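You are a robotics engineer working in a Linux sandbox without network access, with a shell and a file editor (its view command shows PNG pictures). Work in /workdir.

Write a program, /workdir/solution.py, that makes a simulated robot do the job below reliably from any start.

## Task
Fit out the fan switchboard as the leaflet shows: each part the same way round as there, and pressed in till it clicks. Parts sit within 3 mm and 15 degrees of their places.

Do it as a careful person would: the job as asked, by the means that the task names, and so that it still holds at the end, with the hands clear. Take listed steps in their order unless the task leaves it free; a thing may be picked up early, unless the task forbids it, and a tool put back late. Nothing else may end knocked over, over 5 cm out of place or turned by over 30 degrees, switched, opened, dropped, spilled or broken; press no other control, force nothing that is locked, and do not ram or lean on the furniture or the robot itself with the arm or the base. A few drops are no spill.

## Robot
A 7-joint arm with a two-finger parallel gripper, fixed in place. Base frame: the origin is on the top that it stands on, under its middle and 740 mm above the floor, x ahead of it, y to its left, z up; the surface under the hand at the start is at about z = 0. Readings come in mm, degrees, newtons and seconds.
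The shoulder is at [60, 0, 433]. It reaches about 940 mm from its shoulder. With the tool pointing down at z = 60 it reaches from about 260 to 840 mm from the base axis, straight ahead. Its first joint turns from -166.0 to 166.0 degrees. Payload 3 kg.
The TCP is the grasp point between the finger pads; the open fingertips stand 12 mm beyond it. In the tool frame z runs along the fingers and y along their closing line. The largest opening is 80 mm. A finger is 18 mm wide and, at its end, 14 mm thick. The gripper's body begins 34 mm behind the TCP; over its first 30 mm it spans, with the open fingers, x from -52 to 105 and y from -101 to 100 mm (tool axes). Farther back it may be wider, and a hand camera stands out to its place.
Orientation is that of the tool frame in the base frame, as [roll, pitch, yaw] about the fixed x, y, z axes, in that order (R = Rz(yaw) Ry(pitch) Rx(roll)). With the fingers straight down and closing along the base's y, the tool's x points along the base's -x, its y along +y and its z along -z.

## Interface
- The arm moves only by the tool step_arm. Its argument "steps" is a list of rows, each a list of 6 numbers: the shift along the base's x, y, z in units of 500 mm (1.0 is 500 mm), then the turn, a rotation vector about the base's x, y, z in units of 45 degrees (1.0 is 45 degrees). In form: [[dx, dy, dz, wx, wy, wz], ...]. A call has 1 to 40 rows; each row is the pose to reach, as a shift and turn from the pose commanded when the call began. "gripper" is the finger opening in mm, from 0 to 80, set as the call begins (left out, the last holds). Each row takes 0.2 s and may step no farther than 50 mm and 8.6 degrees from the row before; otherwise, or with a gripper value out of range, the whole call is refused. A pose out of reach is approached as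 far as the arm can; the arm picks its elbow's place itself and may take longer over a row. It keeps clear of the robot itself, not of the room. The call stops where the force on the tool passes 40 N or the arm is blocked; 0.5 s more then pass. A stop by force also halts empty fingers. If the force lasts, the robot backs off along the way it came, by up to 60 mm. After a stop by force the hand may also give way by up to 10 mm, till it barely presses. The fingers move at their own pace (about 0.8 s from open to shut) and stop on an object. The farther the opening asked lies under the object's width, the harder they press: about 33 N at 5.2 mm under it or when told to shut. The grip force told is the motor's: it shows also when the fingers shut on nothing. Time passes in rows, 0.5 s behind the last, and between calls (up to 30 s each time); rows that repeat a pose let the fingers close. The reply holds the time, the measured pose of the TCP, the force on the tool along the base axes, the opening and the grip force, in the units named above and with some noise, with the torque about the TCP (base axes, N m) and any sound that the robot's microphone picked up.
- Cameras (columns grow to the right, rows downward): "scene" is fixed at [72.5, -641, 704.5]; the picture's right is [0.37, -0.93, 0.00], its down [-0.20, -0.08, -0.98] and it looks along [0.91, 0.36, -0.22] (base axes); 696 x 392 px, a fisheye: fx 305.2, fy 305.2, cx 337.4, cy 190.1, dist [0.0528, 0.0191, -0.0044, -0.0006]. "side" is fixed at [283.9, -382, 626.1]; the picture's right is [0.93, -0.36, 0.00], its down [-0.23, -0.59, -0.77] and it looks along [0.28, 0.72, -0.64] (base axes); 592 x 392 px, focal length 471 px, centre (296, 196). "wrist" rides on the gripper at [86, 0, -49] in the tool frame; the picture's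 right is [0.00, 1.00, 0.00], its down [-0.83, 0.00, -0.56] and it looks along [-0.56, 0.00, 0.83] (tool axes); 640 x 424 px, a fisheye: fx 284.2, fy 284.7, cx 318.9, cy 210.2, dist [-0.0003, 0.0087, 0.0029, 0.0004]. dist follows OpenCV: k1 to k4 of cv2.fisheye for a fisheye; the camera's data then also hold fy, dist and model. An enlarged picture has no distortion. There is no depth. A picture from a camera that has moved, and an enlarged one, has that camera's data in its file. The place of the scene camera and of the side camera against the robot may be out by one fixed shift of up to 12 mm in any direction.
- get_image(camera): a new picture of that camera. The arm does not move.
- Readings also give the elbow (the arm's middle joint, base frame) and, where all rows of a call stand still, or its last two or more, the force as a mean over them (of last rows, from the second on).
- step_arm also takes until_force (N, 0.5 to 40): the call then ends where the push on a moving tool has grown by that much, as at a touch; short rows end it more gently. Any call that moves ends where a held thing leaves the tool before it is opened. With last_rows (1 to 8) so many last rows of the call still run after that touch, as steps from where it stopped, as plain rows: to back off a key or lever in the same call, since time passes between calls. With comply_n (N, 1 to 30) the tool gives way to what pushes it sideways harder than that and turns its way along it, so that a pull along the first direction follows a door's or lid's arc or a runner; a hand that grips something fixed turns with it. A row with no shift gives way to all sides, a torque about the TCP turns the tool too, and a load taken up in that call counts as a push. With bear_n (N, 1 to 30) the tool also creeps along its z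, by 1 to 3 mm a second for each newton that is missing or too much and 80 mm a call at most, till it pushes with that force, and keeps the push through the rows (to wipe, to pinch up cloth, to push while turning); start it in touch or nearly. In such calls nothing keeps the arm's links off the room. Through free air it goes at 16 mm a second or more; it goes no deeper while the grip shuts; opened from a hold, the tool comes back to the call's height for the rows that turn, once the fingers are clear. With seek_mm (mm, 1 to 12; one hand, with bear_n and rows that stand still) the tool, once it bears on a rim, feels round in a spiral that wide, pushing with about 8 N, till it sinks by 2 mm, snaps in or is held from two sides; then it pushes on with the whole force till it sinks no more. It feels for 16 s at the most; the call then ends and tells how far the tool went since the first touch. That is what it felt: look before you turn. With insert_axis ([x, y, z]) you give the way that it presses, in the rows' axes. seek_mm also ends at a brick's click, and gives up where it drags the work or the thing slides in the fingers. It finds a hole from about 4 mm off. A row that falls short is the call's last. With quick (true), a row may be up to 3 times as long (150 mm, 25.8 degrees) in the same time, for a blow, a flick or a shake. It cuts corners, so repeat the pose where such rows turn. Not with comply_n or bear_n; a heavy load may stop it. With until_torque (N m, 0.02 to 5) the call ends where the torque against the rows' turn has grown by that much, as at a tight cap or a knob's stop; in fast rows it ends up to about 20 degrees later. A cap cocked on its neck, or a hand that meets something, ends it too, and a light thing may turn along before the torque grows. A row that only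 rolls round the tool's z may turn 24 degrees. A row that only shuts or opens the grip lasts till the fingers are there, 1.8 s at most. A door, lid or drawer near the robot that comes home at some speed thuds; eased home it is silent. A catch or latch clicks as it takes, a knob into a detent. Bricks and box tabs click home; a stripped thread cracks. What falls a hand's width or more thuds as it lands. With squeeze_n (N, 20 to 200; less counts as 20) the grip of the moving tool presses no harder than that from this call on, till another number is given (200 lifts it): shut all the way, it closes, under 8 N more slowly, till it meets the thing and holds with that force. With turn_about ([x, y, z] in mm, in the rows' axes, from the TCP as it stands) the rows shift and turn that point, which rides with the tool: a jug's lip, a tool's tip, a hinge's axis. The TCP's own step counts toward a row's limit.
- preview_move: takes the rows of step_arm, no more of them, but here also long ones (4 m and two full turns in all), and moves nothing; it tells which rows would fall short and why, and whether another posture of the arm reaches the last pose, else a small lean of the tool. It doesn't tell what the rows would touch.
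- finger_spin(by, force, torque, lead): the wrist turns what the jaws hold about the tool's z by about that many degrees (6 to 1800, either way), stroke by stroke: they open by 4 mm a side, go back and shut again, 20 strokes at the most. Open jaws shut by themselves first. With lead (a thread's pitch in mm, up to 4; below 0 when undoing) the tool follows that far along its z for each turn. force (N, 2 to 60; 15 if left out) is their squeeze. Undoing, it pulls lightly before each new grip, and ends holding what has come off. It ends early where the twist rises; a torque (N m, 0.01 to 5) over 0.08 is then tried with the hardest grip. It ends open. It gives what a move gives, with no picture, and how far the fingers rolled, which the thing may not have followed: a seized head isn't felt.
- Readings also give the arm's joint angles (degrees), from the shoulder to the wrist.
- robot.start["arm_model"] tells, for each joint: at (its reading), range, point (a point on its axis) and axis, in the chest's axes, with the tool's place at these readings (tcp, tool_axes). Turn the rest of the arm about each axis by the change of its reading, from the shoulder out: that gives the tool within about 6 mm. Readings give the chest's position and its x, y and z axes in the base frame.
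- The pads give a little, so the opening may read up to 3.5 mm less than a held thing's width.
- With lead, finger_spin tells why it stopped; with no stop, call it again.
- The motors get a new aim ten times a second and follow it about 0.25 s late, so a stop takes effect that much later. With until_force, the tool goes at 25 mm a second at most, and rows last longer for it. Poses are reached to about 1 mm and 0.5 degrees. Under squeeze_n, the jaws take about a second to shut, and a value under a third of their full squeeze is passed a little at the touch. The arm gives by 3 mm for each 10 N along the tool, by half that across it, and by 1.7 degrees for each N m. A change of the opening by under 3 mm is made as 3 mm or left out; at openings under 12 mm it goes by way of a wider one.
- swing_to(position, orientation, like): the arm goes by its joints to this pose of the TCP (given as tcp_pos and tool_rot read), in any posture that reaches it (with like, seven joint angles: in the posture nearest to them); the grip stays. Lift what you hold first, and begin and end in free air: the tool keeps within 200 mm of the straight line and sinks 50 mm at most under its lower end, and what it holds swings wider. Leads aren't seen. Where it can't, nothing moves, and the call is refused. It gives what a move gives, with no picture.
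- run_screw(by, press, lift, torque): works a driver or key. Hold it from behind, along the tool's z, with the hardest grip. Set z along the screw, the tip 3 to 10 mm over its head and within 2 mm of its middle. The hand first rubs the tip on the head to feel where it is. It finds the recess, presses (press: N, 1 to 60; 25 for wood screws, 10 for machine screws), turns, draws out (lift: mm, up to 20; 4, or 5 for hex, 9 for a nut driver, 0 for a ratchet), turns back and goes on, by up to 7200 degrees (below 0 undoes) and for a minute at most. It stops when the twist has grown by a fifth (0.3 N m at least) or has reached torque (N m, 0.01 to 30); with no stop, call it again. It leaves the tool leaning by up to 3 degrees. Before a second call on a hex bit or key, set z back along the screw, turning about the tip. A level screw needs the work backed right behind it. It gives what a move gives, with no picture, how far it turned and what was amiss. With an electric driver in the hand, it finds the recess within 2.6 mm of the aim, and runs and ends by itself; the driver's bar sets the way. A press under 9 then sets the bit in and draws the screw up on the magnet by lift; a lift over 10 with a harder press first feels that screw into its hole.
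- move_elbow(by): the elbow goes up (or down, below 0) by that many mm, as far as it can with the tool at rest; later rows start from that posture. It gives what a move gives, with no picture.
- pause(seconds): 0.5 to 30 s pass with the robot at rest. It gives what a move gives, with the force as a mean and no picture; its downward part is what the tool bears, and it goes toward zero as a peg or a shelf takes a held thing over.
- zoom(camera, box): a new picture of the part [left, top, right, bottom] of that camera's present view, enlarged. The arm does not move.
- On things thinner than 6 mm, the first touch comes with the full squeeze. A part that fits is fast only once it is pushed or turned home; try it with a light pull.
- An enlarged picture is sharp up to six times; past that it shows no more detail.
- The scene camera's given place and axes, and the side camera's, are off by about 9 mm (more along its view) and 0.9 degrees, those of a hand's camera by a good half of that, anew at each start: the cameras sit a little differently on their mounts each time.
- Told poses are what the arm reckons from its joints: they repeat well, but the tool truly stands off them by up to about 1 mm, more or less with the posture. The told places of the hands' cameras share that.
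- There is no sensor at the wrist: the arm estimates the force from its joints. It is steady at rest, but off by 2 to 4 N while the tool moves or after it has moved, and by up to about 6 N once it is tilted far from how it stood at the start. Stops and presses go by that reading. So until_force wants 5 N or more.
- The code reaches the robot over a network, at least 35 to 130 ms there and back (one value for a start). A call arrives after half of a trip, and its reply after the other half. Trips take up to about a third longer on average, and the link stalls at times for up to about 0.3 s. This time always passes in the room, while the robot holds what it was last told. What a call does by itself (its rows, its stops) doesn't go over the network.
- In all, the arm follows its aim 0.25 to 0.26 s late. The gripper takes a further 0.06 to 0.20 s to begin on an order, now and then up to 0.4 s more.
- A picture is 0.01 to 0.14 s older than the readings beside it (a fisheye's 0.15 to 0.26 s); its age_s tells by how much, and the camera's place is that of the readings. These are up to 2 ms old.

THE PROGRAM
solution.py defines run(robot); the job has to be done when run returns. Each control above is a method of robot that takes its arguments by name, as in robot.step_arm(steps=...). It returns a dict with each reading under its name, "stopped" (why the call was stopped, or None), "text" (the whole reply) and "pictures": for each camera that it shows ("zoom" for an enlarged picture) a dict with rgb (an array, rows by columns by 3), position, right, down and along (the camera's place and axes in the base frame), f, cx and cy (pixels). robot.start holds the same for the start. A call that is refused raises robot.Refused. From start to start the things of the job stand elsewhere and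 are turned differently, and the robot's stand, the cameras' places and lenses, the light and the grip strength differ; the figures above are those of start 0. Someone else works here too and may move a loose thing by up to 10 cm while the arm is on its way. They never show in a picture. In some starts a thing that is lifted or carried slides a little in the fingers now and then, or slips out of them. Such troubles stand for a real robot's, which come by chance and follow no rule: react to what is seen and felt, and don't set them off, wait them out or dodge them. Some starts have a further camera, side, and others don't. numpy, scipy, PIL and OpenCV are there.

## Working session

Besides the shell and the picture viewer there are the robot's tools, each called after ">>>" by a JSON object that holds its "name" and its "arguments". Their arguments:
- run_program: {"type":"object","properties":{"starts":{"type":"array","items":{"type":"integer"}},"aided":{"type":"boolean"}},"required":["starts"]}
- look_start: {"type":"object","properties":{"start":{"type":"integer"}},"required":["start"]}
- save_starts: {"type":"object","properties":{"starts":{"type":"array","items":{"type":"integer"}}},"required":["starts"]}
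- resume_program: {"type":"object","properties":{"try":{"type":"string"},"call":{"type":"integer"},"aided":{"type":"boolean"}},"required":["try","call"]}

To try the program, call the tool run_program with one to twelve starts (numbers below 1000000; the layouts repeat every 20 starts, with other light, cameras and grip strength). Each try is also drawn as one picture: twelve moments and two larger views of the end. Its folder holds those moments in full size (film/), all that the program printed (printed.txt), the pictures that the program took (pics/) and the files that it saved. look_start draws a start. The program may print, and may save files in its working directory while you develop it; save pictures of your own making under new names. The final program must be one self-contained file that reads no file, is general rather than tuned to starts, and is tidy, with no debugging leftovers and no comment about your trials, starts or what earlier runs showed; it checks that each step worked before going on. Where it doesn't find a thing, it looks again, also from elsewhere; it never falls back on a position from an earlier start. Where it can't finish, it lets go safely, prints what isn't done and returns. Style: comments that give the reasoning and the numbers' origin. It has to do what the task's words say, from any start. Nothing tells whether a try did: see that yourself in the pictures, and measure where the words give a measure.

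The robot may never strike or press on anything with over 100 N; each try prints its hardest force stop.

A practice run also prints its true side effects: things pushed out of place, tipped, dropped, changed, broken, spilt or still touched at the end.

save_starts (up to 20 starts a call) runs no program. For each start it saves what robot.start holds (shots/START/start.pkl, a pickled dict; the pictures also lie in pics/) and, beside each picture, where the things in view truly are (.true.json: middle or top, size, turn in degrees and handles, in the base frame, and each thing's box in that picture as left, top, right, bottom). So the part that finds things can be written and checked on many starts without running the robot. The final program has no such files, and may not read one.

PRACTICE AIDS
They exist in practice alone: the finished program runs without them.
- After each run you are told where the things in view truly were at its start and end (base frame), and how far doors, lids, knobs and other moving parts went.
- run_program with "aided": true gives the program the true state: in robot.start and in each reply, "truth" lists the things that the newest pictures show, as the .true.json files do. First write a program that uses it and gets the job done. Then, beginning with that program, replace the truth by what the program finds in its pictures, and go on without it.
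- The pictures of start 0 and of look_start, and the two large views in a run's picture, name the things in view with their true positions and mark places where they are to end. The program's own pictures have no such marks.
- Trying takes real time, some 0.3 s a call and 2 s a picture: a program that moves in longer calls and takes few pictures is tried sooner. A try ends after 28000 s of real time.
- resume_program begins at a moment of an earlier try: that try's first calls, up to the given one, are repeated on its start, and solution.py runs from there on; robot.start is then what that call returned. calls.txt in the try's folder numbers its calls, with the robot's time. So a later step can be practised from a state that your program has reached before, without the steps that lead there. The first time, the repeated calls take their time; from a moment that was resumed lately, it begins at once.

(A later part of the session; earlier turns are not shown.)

```bash
cd /workdir && cat src/s7_job.py
```

```text
# ---------------------------------------------------------------- the job

# Pictures of these spots, in the board's frame, cover the job's share of the bench.
SEARCH_SPOTS = [(110, -170), (330, -130), (330, 120), (110, 130), (-110, 130), (-340, 130), (-340, -140), (-110, -170)]
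PUSH = 30        # the most that the arm can bear down with; a push fit needs up to 25
MOVE_LIMIT = 14  # tries for one step, before it is given up


class Job:
    def __init__(self, robot):
        self.arm, self.bench = Arm(robot), Bench()
        self.load = None  # the piece in the fingers, and its hold

    # ------------------------------------------------------------ getting about

    def travel(self, goal, then=(), **options):
        """Go to the goal by a free route, if the robot can also go on from there through `then`."""
        arm, bench = self.arm, self.bench
        piece, hold = self.load or (None, None)
        points = apply(hold.held, piece.kind.corners) if piece else None
        opening = max(arm.opening, options.get('gripper', 0))
        space = Space(bench, piece)
        # The pose counts as a mishap till it is reached, so that the next plan prefers another one.
        bench.mishaps.append([goal, *then][-1])
        for attempt in range(2):
            ways = space.routes(arm.tool, goal, opening, points)
            if len(ways) > attempt and arm.follow(ways[attempt], goal, then, **options):
                bench.mishaps.pop()
                return True
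        return False

    def face(self, spot, distance, side=None):
        """Aim the camera at a spot from this distance; if a side is given, looking about that way.

        With the fingers straight down the camera looks 34 degrees off the vertical, clear of the lamps' glare.
        """
        relief = Space(self.bench).wide
        sides = np.arange(0, 360, 15)
        tools = np.array([pose(turn=way * Z) @ STRAIGHT_DOWN for way in sides])
        aim = apply(self.arm.camera, distance * Z)
        tools[:, :3, 3] = spot - tools[:, :3, :3] @ aim
        sight = apply(tools, aim + np.linspace(0.25, 1, 20)[:, None] * (self.arm.camera[:3, 3] - aim))
        _, cost, links = postures(tools)
        cost += 5 * (headroom(relief, sight) < 0)
        cost[(hand_room(relief, tools, FULL_OPENING) < 20) | (link_room(relief, links) < 0)] = np.inf
        if side is None:
            cost += [abs(polar(tool)[5] - polar(self.arm.tool)[5]) / 200 + abs(polar(tool)[5]) / 200 for tool in tools]
        else:
            cost += (wrap(sides - side) / 30) ** 2
        return any(self.travel(tools[k], gripper=FULL_OPENING) for k in np.argsort(cost)[:4] if np.isfinite(cost[k]))

    # ------------------------------------------------------------ finding things

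    def find_board(self):
        """Look round from well above everything till the board is in view."""
        arm = self.arm
        start = polar(arm.tool)[0]
        for roll, around in itertools.product((0, 60, -60), (start, 0, 45, -45, 90, -90, 135, -135)):
            if not self.travel(from_polar((around, 420, 380, 0, 0, roll)), gripper=FULL_OPENING):
                continue
            for guess in board_guesses(arm.look()):
                view = arm.look(apply(guess, BOARD_TOP * Z), 180)
                board, support = fit_board(view, guess)
                if support > 0.75:
                    return view, pose((*board[:2, 3], 0), bearing(board[:3, 0]) * Z)
        raise Setback('the board is nowhere to be seen')

    def survey(self):
        """Find the board and the leaflet, calibrate the camera and look the whole bench over."""
        arm, bench = self.arm, self.bench
        view, board = self.find_board()
        views, top = [view], apply(board, BOARD_TOP * Z)
        facing, leaflet = bearing(board[:3, 1]), None
        for side in (facing, facing + 40, facing - 40):
            if self.face(apply(board, 100 * Y), 500, side):
                views.append(arm.look(top, 170))
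                board, arm.mount = calibrate(views, board, arm.mount)
                leaflet = find_leaflet(arm.look(), board)
                if leaflet is not None:
                    break
        if leaflet is None:
            raise Setback('the leaflet is nowhere to be seen')
        bench.furnish(board, leaflet)
        for side in (facing - 90, facing, facing + 90):
            if self.face(top, 230, side):
                views.append(arm.look(top, 150))
                board, arm.mount = calibrate(views, board, arm.mount)
        bench.furnish(board, leaflet)
        for x, y in SEARCH_SPOTS:
            self.scan(apply(board, x * X + y * Y))

    def scan(self, spot, side=None):
        spot = spot * (1, 1, 0)
        if self.face(spot, 380, side):
            self.bench.scan(self.arm.look(spot, 170), spot)

    def find(self, kind, near):
        """The loose parts of a kind. If none is known, search from `near` outward, and then from other sides."""
        bench = self.bench
        spots = [near, *(piece.middle for piece in bench.doubtful())]
        spots += sorted((apply(bench.board, x * X + y * Y) for x, y in SEARCH_SPOTS), key=lambda spot: norm(spot - near))
        views = itertools.product((None, 70, -70, 180), spots)
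        while not any(piece.kind is kind for piece in bench.loose):
            turn, spot = next(views, (None, None))
            if spot is None:
                return []
            self.scan(spot, turn and bearing(spot - SHOULDER) + turn)
        return [piece for piece in bench.loose if piece.kind is kind]

    def confirm(self, piece):
        """Look at the piece from close by and note what it is and how it lies. Tells whether its marks were read."""
        bench, expected = self.bench, piece.pose
        view = self.arm.look(piece.middle, 60)
        blockers = bench.furniture() + bench.blockers(piece.middle, piece)
        floor = bench.floor(piece.middle)
        T, support = settle(view, piece.kind, expected, blockers)
        # Its edges alone must do where it sticks in its seat, or where glare washes out its colours.
        found = None if floor[2] and support > 0.75 else locate(
            view, bench.wanted(), floor, 25, blockers, None if piece.setbacks else piece.kind)
        if not found and support < 0.75:
            bench.loose.remove(piece)
            raise Setback(f'the {piece.kind.name} is not where it was')
        kind, T = found or (piece.kind, T)
        if kind is not piece.kind:
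            piece.kind, piece.pose = kind, T
            raise Setback(f'the part in view is a {kind.name}')
        piece.pose = kind.twin(T, expected)
        if kind.round and kind.marks:
            # Only the pointer tells a knob's face from its foot.
            if (view.eye - piece.middle) @ piece.pose[:3, 2] < 0:
                other_end = read_marks(view, kind, kind.flipped(piece.pose))
                piece.pose = piece.pose if other_end is None else other_end
            elif piece.upright and piece.setbacks and read_marks(view, kind, piece.pose) is None:
                piece.pose = kind.flipped(piece.pose)
        marked = read_marks(view, kind, piece.pose)
        if marked is not None:
            piece.pose = marked
        return marked is not None

    # ------------------------------------------------------------ handling

    def approach(self, piece, plan):
        """Hover over the piece for the best move that `plan` offers, till a look confirms that move."""
        seen = read = False
        for _ in range(6):
            moves = plan()
            if not moves:
                break
            near = [move for move in moves if move.cost < moves[0].cost + 1 and self.hovers(move.hold)]
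            if near and seen:
                if near[0].purpose == 'fit' and not read:
                    self.bench.mishaps.append(near[0].hold.tool)
                    raise Setback(f'the marks on the {piece.kind.name} cannot be read')
                return [move for move in moves if move.hold is near[0].hold]
            holds = list(dict.fromkeys(move.hold for move in moves))[:3]
            seen = any(self.travel(raised(hold.tool, HOVER), [hold.tool], gripper=hold.opening) for hold in holds)
            if seen:
                read = self.confirm(piece)
        return []

    def hovers(self, hold):
        shift, turn = difference(self.arm.tool, raised(hold.tool, HOVER))
        return norm(shift) < 15 and norm(turn) < 16

    def take(self, piece, hold):
        arm = self.arm
        self.bench.mishaps.append(hold.tool)
        arm.move([raised(hold.tool, HOVER)], gripper=hold.opening)
        if arm.feel(hold.tool) > 3:
            raise Setback('the fingers met something on the way down')
        arm.wait(gripper=0)
        # The fingers centre the part between them; along the pads it sits as the hand happened to stop.
        miss = inverse(arm.tool) @ hold.tool
        hold.held = pose(miss[:3, 3] * (1, 0, 1), turn_of(miss) * Y) @ hold.held
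        hold.width = np.clip(arm.opening + 1, hold.swivelled, hold.width)
        self.load = piece, hold
        if not self.gripping():
            hold.width = hold.opening
            self.release(0)
            raise Setback(f'the fingers did not close on the {piece.kind.name} as planned')
        arm.move([raised(arm.tool, 20)], step=10)
        self.check_grip()
        self.bench.mishaps.pop()

    def gripping(self):
        """The pads give, so the opening reads up to 3.5 under the part's width."""
        return self.load is not None and -7 < self.arm.opening - self.load[1].width < 2.5

    def check_grip(self):
        if not self.gripping():
            raise Setback(f'the {self.load[0].kind.name} is not in the fingers as planned')

    def carry(self, goals, height):
        """Bring the load to this height over the first of the goals that can be reached; gives that goal."""
        _, hold = self.load
        for goal in goals[:6]:
            tool = goal @ inverse(hold.held)
            if self.travel(raised(tool, height), [tool]):
                self.check_grip()
                return goal
        raise Setback('there is no way to carry the part on')

    def release(self, play):
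        arm = self.arm
        _, hold = self.load
        arm.wait(3, gripper=min(hold.width + play, FULL_OPENING))
        self.load = None
        arm.move([raised(arm.tool, HOVER)], step=15)

    def put_down(self, goals):
        piece, hold = self.load
        goal = self.carry(goals, 35)
        if self.arm.feel(raised(goal @ inverse(hold.held), 0.5)) > 6:
            raise Setback('something is in the way on the table')
        # Once let go, it settles on the nearest of its flat sides.
        piece.pose = piece.kind.settled(goal)
        self.release(TIGHT_PLAY + 2)

    def line_up(self, goal):
        """From one picture of the held part and the board: the tool's pose that would have the part home.

        Errors of the camera and the arm shift both alike, so they drop out.
        """
        arm, bench = self.arm, self.bench
        piece, hold = self.load
        kind = piece.kind
        view = arm.look(apply(arm.tool @ hold.held, kind.middle), 75)
        # Between the pads it can slide along them and turn about the closing line, but little else.
        # One picture tells depth poorly, so the hold as taken counts unless the edges speak against it.
        fits = [fit_edges(view, kind.solids, arm.tool @ hold.held, spread, arm.tool @ pose(PAD_MIDDLE * Z))
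                for spread in ((1, 1, 2.5, 0.7, 2, 0.7), (4, 1, 8, 1, 15, 1))]
        T, support = fits[0] if fits[0][1] > fits[1][1] - 0.08 else fits[1]
        if support < 0.55:
            raise Setback(f'the {kind.name} is not seen in the fingers')
        marked = read_marks(view, kind, T)
        hold.held = inverse(arm.tool) @ (T if marked is None else marked)
        home = self.seat_in(view, goal, [(solid, T) for solid in kind.solids]) @ inverse(hold.held)
        if norm(difference(arm.tool, home)[1]) > 15:
            raise Setback(f'the {kind.name} has turned in the fingers')
        return home

    def seat_in(self, view, seat, blockers):
        """Where this view has the seat, going by the board's rim, its empty holes and the parts already fitted."""
        bench = self.bench
        solids = BOARD_LINES + [solid.shifted(STEPS[step][1]) for step, piece in bench.fitted.items()
                                for solid in piece.kind.solids[0 if piece.kind.round else 1:]]
        # The board has a millimetre or two of play between its cleats.
        board, support = fit_edges(view, solids, bench.board, (3, 3, 1.5, 0.2, 0.2, 1),
                                   frame(seat[:3, 3], bench.board[:3, :3]), blockers)
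        return board @ inverse(bench.board) @ seat if support > 0.5 else seat

    def press_in(self, home):
        """Push the part down till it clicks. Tells whether it went in; if not, it is still held over the rim."""
        arm = self.arm
        piece, hold = self.load
        arm.clicked = False
        arm.feel(home)
        # A small spiral finds the hole if the part has landed on its rim.
        arm.wait(10, bear_n=PUSH, seek_mm=3)
        arm.ease()
        for regrip in (False, True):
            height = arm.tool[2, 3] - home[2, 3]
            if arm.clicked or height > piece.kind.depth - 2.5:
                break
            if regrip:
                # The fingers may hold it askew, or have slid down onto the seat: take it anew, higher up.
                arm.wait(3, gripper=hold.width + TIGHT_PLAY)
                arm.move([raised(home, max(height, 0) + 3)])
                arm.wait(gripper=0)
            if not arm.clicked:
                arm.wait(10, bear_n=PUSH)
                arm.ease()
        return arm.clicked or arm.tool[2, 3] - home[2, 3] < 1

    def fit(self, goals, step):
        arm, bench = self.arm, self.bench
        piece, _ = self.load
        kind = piece.kind
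        for _ in range(3):
            # 25 over its seat's rim the part clears everything that is already fitted.
            goal = self.carry(goals, kind.depth + 25)
            home = self.line_up(goal)
            arm.move([raised(home, kind.depth + 5)], step=10)
            if self.press_in(home):
                break
            arm.move([raised(home, kind.depth + 25)], step=10)
        else:
            if kind.round and not kind.marks:
                # A plain knob that finds no shaft is upside down.
                self.load[1].held, piece.pose = kind.flipped(self.load[1].held), kind.flipped(piece.pose)
            raise Setback(f'the {kind.name} does not go in')
        piece.pose = goal
        self.release(TIGHT_PLAY + 1)
        self.verify(piece, goal)
        bench.loose.remove(piece)
        bench.fitted[step] = piece

    def verify(self, piece, goal):
        """See that the part, now let go, sits down on its seat and the right way round."""
        arm, bench, kind = self.arm, self.bench, piece.kind
        view = arm.look(piece.middle, 75)
        seat = self.seat_in(view, goal, [(solid, goal) for solid in kind.solids])
        blockers = [(BOX, seat @ inverse(goal) @ bench.board)] + bench.blockers(piece.middle, piece)
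        T, support = fit_edges(view, kind.solids, seat, (0.5, 0.5, 8, 1, 1, 1), seat, blockers)
        if support < 0.6:
            if not arm.clicked:
                bench.loose.remove(piece)
                raise Setback(f'the {kind.name} is not seen in its seat')
            T = seat
        marked = read_marks(view, kind, T)
        T = T if marked is None else marked
        shift, turn = difference(seat, T)
        # The task allows 3 mm and 15 degrees; a part that has not clicked stands about 2 mm proud.
        if norm(shift) > (2.7 if arm.clicked else 1.4) or norm(turn) > 12:
            piece.pose = goal @ inverse(seat) @ T
            raise Setback(f'the {kind.name} does not sit right')

    def advance(self, piece, step):
        """Make one move for the piece: stand it up, shift it or fit it, or else clear a neighbour away."""
        bench = self.bench
        seat = bench.board @ pose(STEPS[step][1])
        moves = self.approach(piece, lambda: Planner(bench, piece).moves(seat))
        if not moves:
            piece, moves = self.approach_neighbour(piece)
        self.take(piece, moves[0].hold)
        goals = [move.goal for move in moves]
        if moves[0].purpose == 'fit':
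            self.fit(goals, step)
        else:
            self.put_down(goals)
            piece.shifts += moves[0].purpose == 'shift'

    def approach_neighbour(self, piece):
        """The nearest loose part within the hand's span of this one that can be shifted, and the moves for that."""
        bench = self.bench
        for other in sorted(bench.loose, key=lambda other: norm(other.middle - piece.middle))[1:]:
            if norm(other.middle - piece.middle) < 140:
                moves = self.approach(other, lambda: Planner(bench, other, piece.middle).shifts())
                if moves:
                    return other, moves
        raise Setback(f'the {piece.kind.name} cannot be got at')

    def recover(self):
        """After a setback: put down what is still held, free the fingers and rise."""
        arm, bench = self.arm, self.bench
        arm.wait(4)
        arm.ease()
        if self.load:
            piece, hold = self.load
            if arm.opening > 6:
                try:
                    arm.move([raised(arm.tool, 25)], step=10)
                    planner = Planner(bench, piece)
                    moves = planner.best_goals('shift', hold, *planner.table_goals(-piece.pose[2, :3]))
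                    return self.put_down([move.goal for move in moves[:5]] + [piece.pose])
                except Setback:
                    arm.feel(raised(arm.tool, -arm.tool[2, 3]))
                    arm.wait(3, gripper=min(arm.opening + PLAY, FULL_OPENING))
            bench.loose.remove(piece)
            self.load = None
        arm.step(between(arm.tool, raised(arm.tool, HOVER), 15))

    def complete(self, step):
        """Work on one step till its part is fitted, looking again after each setback."""
        kind = STEPS[step][0]
        near, piece, troubled = self.bench.board[:3, 3], None, False
        for _ in range(MOVE_LIMIT):
            try:
                if troubled:
                    self.recover()
                    self.scan(near)
                troubled = False
                pieces = self.find(kind, near)
                if not pieces:
                    print(f'Step {step + 1}: no {kind.name} is to be seen.')
                    return
                piece = min(pieces, key=lambda piece: (
                    piece.setbacks, not piece.upright, piece.shifts == 0, norm(piece.middle - SHOULDER)))
                self.advance(piece, step)
                piece.setbacks = 0
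            except Setback as trouble:
                print(f'Step {step + 1}: {trouble}.')
                near, troubled = self.arm.tool[:3, 3], True
                if piece:
                    piece.setbacks += 1
            if step in self.bench.fitted:
                return
        self.retire()

    def assemble(self):
        """The leaflet's steps in their order, then once more those that were given up while the bench was fuller."""
        for step, (_, _, base) in 2 * list(enumerate(STEPS)):
            if step not in self.bench.fitted and (base is None or base in self.bench.fitted):
                self.complete(step)

    def retire(self):
        """Let go of whatever is still held and take the hand well clear."""
        with contextlib.suppress(Setback):
            if self.load:
                self.recover()
            self.travel(from_polar((polar(self.arm.tool)[0], 420, 330, 0, 0, 0)), gripper=FULL_OPENING)


def run(robot):
    job = Job(robot)
    for _ in range(3):
        try:
            job.survey()
        except Setback as trouble:
            print(f'Survey: {trouble}.')
        else:
            job.assemble()
            break
    job.retire()
    left = [kind.name for step, (kind, _, _) in enumerate(STEPS) if step not in job.bench.fitted]
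    print(f'Not fitted: {", ".join(left)}.' if left else 'All parts are fitted.')
```

```bash
cd /workdir && python sm.py 017 | cut -c1-220; cat dev_tail.py; cat lg.sh; cat ed.py
```

```text
## runs/017_start30 28 moves 12 fitted 0 pv calls 686 cpu 73 ['mount [ 2.8 -3.8 -1.5] [-0.3 -0.6 -0. ] 12 parts leaflet [ 648.8 -166.     0. ] up1.00 y-45']
    SETBACK 620 in confirm the black dimmer knob is not where it was
## runs/017_start31 27 moves 12 fitted 0 pv calls 660 cpu 72 ['mount [0.4 0.4 6.6] [ 0.1 -0.1  0.1] 12 parts leaflet [ 612.7 -103.4    0. ] up1.00 y-46']
    SETBACK 480 in confirm the grey dimmer is not where it was
## runs/017_start32 25 moves 12 fitted 0 pv calls 622 cpu 66 ['mount [-2.4  4.3 -2.4] [ 0.1 -0.2  0.2] 12 parts leaflet [ 429.7 -520.7    0. ] up1.00 y-88']
## runs/017_start33 25 moves 12 fitted 0 pv calls 638 cpu 72 ['mount [-5.7 -0.2  1.6] [-0.4  0.2 -0. ] 12 parts leaflet [ 691.1 -131.9    0. ] up1.00 y-45']
    line_up 111 in hand [ 1.2 0.6 -2.3] [ 0.1 -0.7 0. ] [0.93, 0.94] home [-2. -0.1 42.5] [-0.2 -0.9 0.1]
    call 115 t 200.3 {'bear_n': 30, 'seek_mm': 3} [560.3, 109.6, 60.6] F [-2.0, 1.6, -0.4] w 44.0 went: [-2.3, -0.5, -6.0]|heard: snap|stopped in row 10: the force on the tool passed its limit 
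    line_up 189 in hand [ 0.7 0.4 -4.2] [0. 0.2 0. ] [0.92, 0.89] home [ 0. -0.3 40.5] [-0.1 0.2 0.1]
    line_up 456 in hand [-1.3 0.6 -3.5] [0.1 0.6 0.1] [0.94, 0.98] home [ 2.8 -1.3 32.2] [0. 0.5 0.1]
    line_up 478 in hand [ 0.6 -0.4 -4.9] [1.4 0. 0.3] [0.56, 0.84] home [-1.8 -0.2 39.7] [0.1 1.2 0.2]
    line_up 551 in hand [ 0.2 -0.6 -5.3] [-0. -0.6 0.1] [0.44, 0.96] home [-0.5 -1.6 39.3] [-0.1 0.4 0.3]
    SETBACK 598 in put_down something is in the way on the table
## runs/017_start34 23 moves 12 fitted 0 pv calls 568 cpu 57 ['mount [-6.2 -2.7  1.9] [0.2 0.4 0.1] 12 parts leaflet [ 647.2 -164.9    0. ] up1.00 y-45']
## runs/017_start35 26 moves 12 fitted 0 pv calls 634 cpu 74 ['mount [-7.2 -2.  12. ] [-0.2  0.1  0.4] 12 parts leaflet [ 661.7 -163.     0. ] up1.00 y-45']
## runs/017_start36 26 moves 12 fitted 0 pv calls 654 cpu 67 ['mount [ 3.4 -3.  -3.9] [ 0.1 -0.9 -0.5] 12 parts leaflet [643.1 -89.5   0. ] up1.00 y-46']
    line_up 116 in hand [ 0.5 -0.1 -2.4] [ 0.2 -0.4 0.2] [0.94, 0.94] home [ 1.6 -1.6 43.5] [-0.4 -0.4 0.4]
    line_up 228 in hand [ 0.9 -0.1 -3.4] [ 0.2 -1.5 0.2] [0.96, 0.96] home [ 1.4 -0.4 41.8] [-0.2 -1.6 0.1]
    line_up 272 in hand [ 0.7 -0.1 -2.3] [ 0.2 -1.6 0.1] [0.96, 0.96] home [ 1.3 0.6 42.7] [-0.3 -2. 0.5]
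## runs/017_start37 23 moves 12 fitted 0 pv calls 588 cpu 61 ['mount [ 0.2 -4.3 -2.9] [-0.1 -0.2  0.9] 12 parts leaflet [514.7 428.    0. ] up1.00 y6']


# ---- development only: record all calls for replay, trace, checkpoint
import pickle as _pickle, time as _time, traceback as _tb, zlib as _zlib, os as _os, sys as _sys
_run = run
np.set_printoptions(suppress=True, precision=1, linewidth=200)
_logf = None
def _log(*a):
    if _logf: print(*a, file=_logf, flush=True)
_print = print
def print(*a, **k):
    _print(*a, **k)
    if 'file' not in k: _log('PRINT', *a)


class _Recorder:
    def __init__(self, robot):
        self.r, self.Refused, self.start = robot, robot.Refused, robot.start
        self.f = open('calls.pkl', 'wb'); self.n = 0
        self.dump('start', {}, robot.start)

    def dump(self, name, kw, reply):
        if isinstance(reply, dict):
            reply = dict(reply)
            reply['pictures'] = {k: dict(p, rgb=cv2.imencode('.png', p['rgb'])[1]) for k, p in (reply.get('pictures') or {}).items() if k in ('wrist', 'zoom')}
        _pickle.dump((name, kw, reply), self.f); self.f.flush()

    def __getattr__(self, name):
        def call(**kw):
            self.n += 1
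            try:
                reply = getattr(self.r, name)(**kw)
            except self.Refused as e:
                self.dump(name, kw, str(e)); _log('      REFUSED', self.n, name, e); raise
            self.dump(name, kw, reply)
            if name == 'preview_move' and 'fall short' in reply['text']:
                _log('      PREVIEW', self.n, reply['text'][reply['text'].find('('):][:160].replace('\n', ' '))
            if name == 'swing_to': _log('      swing', self.n)
            if reply.get('stopped') or 'heard' in reply['text'] or 'bear_n' in kw:
                _log('      call', self.n, 't', reply.get('clock'), {k: v for k, v in kw.items() if k != 'steps'}, reply.get('tcp_pos'), 'F', reply.get('wrist_force'), 'w', reply.get('width'),
                      '|'.join(l[:90] for l in reply['text'].split('\n') if l.startswith(('heard', 'stopped', 'the tool'))))
            return reply
        return call


_R = None
def _pp(T): return f'{T[:3, 3]} up{T[2, 2]:.2f} y{bearing(T[:3, 1]):.0f}'
def _dd(a, b):
    D = inverse(a) @ b
    return f'{D[:3, 3]} {turn_of(D)}'
def _wrap(cls, name, before=None, after=None):
    if not hasattr(cls, name): return
    f = getattr(cls, name)
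    def g(self, *a, **k):
        s = before(self, *a, **k) if before else None
        try: r = f(self, *a, **k)
        except Setback as e:
            if not getattr(e, 'logged', 0): _log('   SETBACK', _R.n, 'in', name, e); e.logged = 1
            raise
        if after: after(self, r, s, *a, **k)
        return r
    setattr(cls, name, g)
_sup = []
_fe = fit_edges
def fit_edges(*a, **k):
    r = _fe(*a, **k); _sup.append(round(float(r[1]), 2)); del _sup[:-5]; return r
def _state(j):
    b = j.bench
    P = lambda p: (KINDS.index(p.kind), {k: v for k, v in p.__dict__.items() if k != 'kind'})
    return dict(mount=j.arm.mount, camera=j.arm.camera, board=b.board, leaflet=b.leaflet, bare=b.bare, clutter=b.clutter, loose=[P(p) for p in b.loose], fitted={s: P(p) for s, p in b.fitted.items()})
def _restore(j, S):
    def P(e):
        p = Piece(KINDS[e[0]], None); p.__dict__.update(e[1]); return p
    b = j.bench; j.arm.mount = S['mount']; j.arm.camera = S['camera']; b.furnish(S['board'], S['leaflet']); b.bare, b.clutter = S['bare'], S['clutter']
    b.loose = [P(e) for e in S['loose']]; b.fitted = {s: P(e) for s, e in S['fitted'].items()}
def _adv(j, piece, step):
    if _logf: open(f'ck_{_R.n:04d}.z', 'wb').write(_zlib.compress(_pickle.dumps(_state(j)), 1))
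    _log(f'== {_R.n} t{j.arm.reading["clock"]:.0f} step {step} {piece.kind.name} {_pp(piece.pose)}')
_wrap(Job, 'advance', _adv)
_wrap(Job, 'survey', None, lambda j, r, s: _log('survey', _R.n, _pp(j.bench.board), 'mount', _dd(np.eye(4), j.arm.mount), len(j.bench.loose), 'parts', 'leaflet', _pp(j.bench.leaflet @ pose((0, 96.5, 0)))))
_wrap(Job, 'scan', lambda j, *a: list(j.bench.loose), lambda j, r, s, spot, *a: _log('   scan', _R.n, spot[:2].round(), '+', [f'{p.kind.name} {p.middle.round()} up{p.pose[2,2]:.1f}' for p in j.bench.loose if p not in s], '-', [p.kind.name for p in s if p not in j.bench.loose]))
_wrap(Job, 'confirm', lambda j, p: p.pose, lambda j, r, s, p: _log('   confirm', _R.n, _dd(s, p.pose), _sup[-3:]))
_wrap(Job, 'take', None, lambda j, r, s, p, h: _log('   take', _R.n, polar(h.tool).round(), f'w {h.width:.1f} reads {j.arm.opening} cost {h.cost:.1f}'))
_wrap(Job, 'put_down', None, lambda j, r, s, *a: _log('   put', _R.n, polar(j.arm.tool).round()))
_wrap(Job, 'seat_in', None, lambda j, r, s, v, seat, *a: _log('      seat', _dd(seat, r), _sup[-1:]))
_wrap(Job, 'line_up', lambda j, *a: j.arm.tool @ j.load[1].held, lambda j, r, s, *a: _log('   line_up', _R.n, 'in hand', _dd(s, j.arm.tool @ j.load[1].held), _sup[-3:-1], 'home', _dd(j.arm.tool, r)))
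_wrap(Job, 'press_in', None, lambda j, r, s, home, *a: _log('   press', _R.n, r, _dd(home, j.arm.tool), 'F', j.arm.reading['wrist_force']))
_df = difference; _last = [None]
def difference(a, b):
    _last[0] = r = _df(a, b); return r
_wrap(Job, 'verify', None, lambda j, r, s, *a: _log('   verify', _R.n, *_last[0], _sup[-2:], 'clicked' if j.arm.clicked else 'NOCLICK'))
for _n in ('approach', 'carry', 'fit', 'recover', 'release', 'travel'): _wrap(Job, _n)


def run(robot):
    global _R, _logf
    t = _time.process_time(); _logf = open('log.txt', 'w')
    if 'wrist' not in (robot.start.get('pictures') or {}):
        robot.start['pictures'] = robot.get_image(camera='wrist')['pictures']
        S = _pickle.loads(_zlib.decompress(open(open('/workdir/resume.txt').read().strip(), 'rb').read()))
        Job.survey = lambda j: _restore(j, S)
        robot.start['pictures']['wrist']['position'] = apply(frame(robot.start['tcp_pos'], Rotation.from_euler('xyz', robot.start['tool_rot'], degrees=True).as_matrix()), S['camera'][:3, 3])
    _R = _Recorder(robot)
    try:
        _run(_R)
    except Exception:
        _log(_tb.format_exc()); _print(_tb.format_exc()[-300:])
    print('calls', _R.n, 'cpu', round(_time.process_time() - t))
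#!/bin/bash
# compact log
grep -v -e ' swing ' runs/$1*/log.txt -h | sed -e 's/; the commanded.*//; s/stopped in row \([0-9]*\): the force on the tool changed.*/touch r\1/; s/np.float64//; s/array//; s/the tool went since the first touch/went/; s/stopped in row 10: it sank.*/sank/; s/  */ /g' | cut -c1-${2:-200}
def sub(f,a,b,n=1):
    f=f if '/' in f else __import__('glob').glob(f'src/{f}*')[0]
    s=open(f).read(); assert a in s,(f,a); assert n==0 or s.count(a)==1,('not unique',a); open(f,'w').write(s.replace(a,b))
def between(f,a,b,new):
    f=f if '/' in f else __import__('glob').glob(f'src/{f}*')[0]
    s=open(f).read(); i=s.index(a); j=s.index(b,i) if b else len(s); open(f,'w').write(s[:i]+new+s[j:])
```

```bash
cd /workdir && ./lg.sh 017_start33 220 | sed -n '/^== 9[0-9] \|^== 10[0-9] /,/^== 1[3-4]/p' | head -30; echo ...; ./lg.sh 017_start33 220 | tail -42; cat rp.py
```

```text
...
 press 525 True [ 0.3 0.6 -0.3] [ 0.2 -0.3 0.3] F [-2.7, -0.9, 0.6]
 seat [ 0.3 -0.6 -0.3] [-0. -0. -0.] [0.89]
 verify 528 [-0. 0. 0.1] [ 0. -0.2 0.1] [0.89, 0.93] clicked
== 528 t919 step 9 white socket [667.1 55.8 0. ] up1.00 y-162
 confirm 535 [-0.1 -1.2 0.2] [ 0.3 -0.4 179.9] [0.93, 1.0, 1.0]
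 take 539 [ 5. 611. 35. 0. 0. 78.] w 45.0 reads 44.0 cost 0.0
 seat [ 0.3 -1.8 0.3] [ 0. -0. -0.1] [0.88]
 line_up 551 in hand [ 0.2 -0.6 -5.3] [-0. -0.6 0.1] [0.44, 0.96] home [-0.5 -1.6 39.3] [-0.1 0.4 0.3]
 call 553 t 966.6 {'until_force': 8} [411.4, 63.2, 65.3] F [-0.1, 0.1, -0.4] w 44.0 touch r6
 call 555 t 970.6 {'bear_n': 30, 'seek_mm': 3} [411.5, 63.5, 61.8] F [0.9, 0.1, -1.1] w 44.0 went: [-0.1, 0.3, -2.9]|heard: snap|sank
 press 556 True [-0. -0.1 2.1] [ 0.3 0.3 -0.1] F [0.2, 1.4, -2.9]
 seat [ 0.4 -2. 0.1] [ 0. -0. -0.] [0.88]
 verify 559 [ 0.1 -0.1 0.1] [-0. -0. -0.] [0.88, 1.0] clicked
== 559 t974 step 10 black dimmer knob [ 447.8 -152.4 9. ] up0.00 y-112
 confirm 569 [ 9.2 -2. 6.3] [-11.1 -89. -0.7] [0.55, 0.91, 0.91]
 take 573 [-21. 410. 18. 0. 0. -6.] w 18.0 reads 17.0 cost 0.0
 seat [ 1.3 -0.3 0. ] [-0. -0. 0.] [0.89]
 line_up 577 in hand [-0.6 0.6 -0.3] [ 0. 0.2 -0. ] [0.96, 0.98] home [ 1.6 0.8 34.8] [ 0.2 -0. 0.2]
 call 579 t 1011.1 {'until_force': 8} [455.4, 108.0, 73.0] F [-2.2, -0.3, 3.2] w 17.0 touch r4
 call 581 t 1014.9 {'bear_n': 30, 'seek_mm': 3} [455.7, 108.2, 70.2] F [-0.6, -0.6, 1.9] w 17.0 went: [-0.1, 0.1, -2.5]|heard: snap|sank
 press 582 True [-0.7 0. 1.9] [ 0. -0.4 -0.4] F [-0.3, -0.4, -0.4]
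 seat [ 1.3 -0.3 -0.5] [-0. -0. 0.] [0.91]
 verify 585 [-0.2 0. -0.2] [ 0.1 -0.1 0. ] [0.91, 1.0] clicked
== 585 t1019 step 11 blue regulator knob [222.2 -39.6 0. ] up1.00 y90
 confirm 589 [0.6 1.3 0.2] [ 0.1 -0.1 59.2] [0.93, 0.93, 0.99]
 take 593 [-13. 169. 17. -2. 40. -3.] w 28.9 reads 28.1 cost 0.5
 call 597 t 1040.9 {'until_force': 8} [390.5, 284.4, 31.4] F [1.6, 0.6, -1.4] w 0.0 stopped in row 5: the held thing left the tool
 SETBACK 598 in put_down something is in the way on the table
PRINT Step 12: something is in the way on the table.
 scan 605 [390. 284.] + ['blue regulator knob [399. 283. 8.] up1.0'] - []
== 605 t1052 step 11 blue regulator knob [399.3 282.5 -0.1] up1.00 y90
 confirm 613 [0.7 0.2 0.1] [-0.1 0.1 57.9] [1.0, 0.51, 1.0]
 take 617 [ 40. 442. 18. 0. 0. -108.] w 28.9 reads 27.8 cost 0.0
 seat [ 1.1 -1. 0.3] [ 0. -0. 0.] [0.87]
 line_up 627 in hand [ 0.6 -0.2 0.1] [-0.1 -0.1 -0.5] [0.93, 1.0] home [ 0.9 -0.7 35.2] [ 0.1 -0.1 -0.4]
 call 629 t 1091.8 {'until_force': 8} [501.7, 152.5, 74.3] F [0.2, 0.8, 0.9] w 27.8 touch r5
 call 631 t 1100.3 {'bear_n': 30, 'seek_mm': 3} [501.6, 152.9, 72.3] F [-0.2, -1.3, -3.8] w 27.8 went: [-0.2, 0.4, -1.7]|heard: snap|sank
 press 632 True [0.1 0.8 0.4] [ 0.1 -0.1 0. ] F [-1.4, -1.3, -3.4]
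 seat [ 0.4 -1. 0.3] [0. 0. 0.3] [0.9]
 verify 635 [-0. 0.1 0.4] [-0.2 -0. 0.2] [0.99, 1.0] clicked
PRINT All parts are fitted.
PRINT calls 638 cpu 72
"""Replay helpers."""
import pickle,cv2,numpy as np,glob
import m
from m import *
def calls(d):
    if not d.startswith('runs'): d=glob.glob(f'runs/{d}')[0]
    out=[]
    with open(d+'/calls.pkl','rb') as f:
        while True:
            try: out.append(pickle.load(f))
            except (EOFError,pickle.UnpicklingError): break
    return out
def decoded(r):
    r=dict(r); r['pictures']={k:dict(p,rgb=cv2.imdecode(p['rgb'],1)) for k,p in r['pictures'].items()}; return r
def toolof(r): return frame(r['tcp_pos'],Rotation.from_euler('xyz',r['tool_rot'],degrees=True).as_matrix())
def views(d,mount=np.eye(4),only=None):
    V={}; C=calls(d); cam=inverse(toolof(C[0][2]))@camera_pose(C[0][2]['pictures']['wrist'])
    for n,(name,kw,r) in enumerate(C):
        if isinstance(r,str): continue
        if 'tcp_pos' in r: last=r
        if name in('zoom','get_image') and (only is None or n in only):
            p=list(decoded(r)['pictures'].values())[0]; p['position']=apply(toolof(last),cam[:3,3]); V[n]=View(p,toolof(last),last['width'],mount)
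    return V
class End(BaseException): pass
class Replay:
    class Refused(Exception): pass
    def __init__(s,d,stop=10**9): s.c=calls(d); s.n=0; s.start=decoded(s.c[0][2]); s.stop=stop
    def __getattr__(s,name):
        def call(**kw):
            s.n+=1
            if s.n>=len(s.c) or s.n>s.stop: raise End()
            nm,k,r=s.c[s.n]
            if nm!=name: print('DIVERGED at',s.n,nm,name); raise End()
            if isinstance(r,str): raise s.Refused(r)
            return decoded(r)
        return call
def draw(v,items,gain=1.3):
    im=(255*(v.picture['rgb'][:,:,::-1]/255.)**(1/gain)).astype(np.uint8).copy()
    for solids,T,*bl in items:
        P,N=v.outline(solids,T,bl[0] if bl else ())
        if len(P)<2: continue
        fine=max(.35,1.2*v.pixel_size(P.mean(0))); ok=abs(nearest_edges(v,P,N,2*fine))<fine
        for u,o in zip(v.pixels(P),ok): cv2.circle(im,(int(u[0]*16),int(u[1]*16)),20,(0,255,255) if o else (0,0,255),-1,cv2.LINE_AA,4)
    return im
def tile(ims,n,out='v/a.png',s=1):
    ims=[cv2.resize(i,(640,640)) if i.shape[:2]!=ims[0].shape[:2] else i for i in ims]
    ims=[cv2.copyMakeBorder(i,0,640-i.shape[0],0,640-i.shape[1],0) for i in ims]
    while len(ims)%n: ims.append(np.zeros_like(ims[0]))
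    M=np.vstack([np.hstack(ims[i:i+n]) for i in range(0,len(ims),n)])
    cv2.imwrite(out,cv2.resize(M,None,fx=s,fy=s,interpolation=cv2.INTER_AREA))
np.set_printoptions(suppress=True,precision=2,linewidth=170)
NAMES={'white switch module':SWITCH,'red indicator module':INDICATOR,'ivory fuse holder':HOLDER,'green fuse carrier':CARRIER,'cream fan regulator':REGULATOR,'grey dimmer module':DIMMER,'white socket module':SOCKET,'black dimmer knob':BLACK_KNOB,'blue regulator knob':BLUE_KNOB}
def true_poses(s):
    """(kind,[candidate poses]) of the start layout"""
    import tr
    out=[]
    for t in tr.truth(s%20):
        if t['name'] in NAMES:
            k=NAMES[t['name']]; h=k.corners[:,2].max(); c=[]
            for f in ((0,180) if t['tilt'] else (0,)):
                for g in ((0,180) if t['tilt'] and k is SWITCH else (0,)):
                    c.append(pose(t['centre'],(t['yaw']+f)*Z)@pose(turn=t['tilt']*Y)@pose((0,0,-h/2),g*Z))
            out.append((k,c))
    return out
import zlib
def state(d,n):
    f=[f for f in sorted(glob.glob(f'runs/{d}/ck_*')) if int(f[-6:-2])<=n][-1]
    S=pickle.loads(zlib.decompress(open(f,'rb').read()))
    def P(e):
        p=Piece(KINDS[e[0]],None); p.__dict__.update(e[1]); return p
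    b=Bench(); b.furnish(S['board'],S['leaflet']); b.bare,b.clutter=S["bare"],S["clutter"].astype(np.float32)
    b.loose=[P(e) for e in S['loose']]; b.fitted={s:P(e) for s,e in S['fitted'].items()}
    return b,S['mount']
def dd(a,b):
    D=inverse(a)@b; return f'{D[:3,3]} {turn_of(D)}'
```

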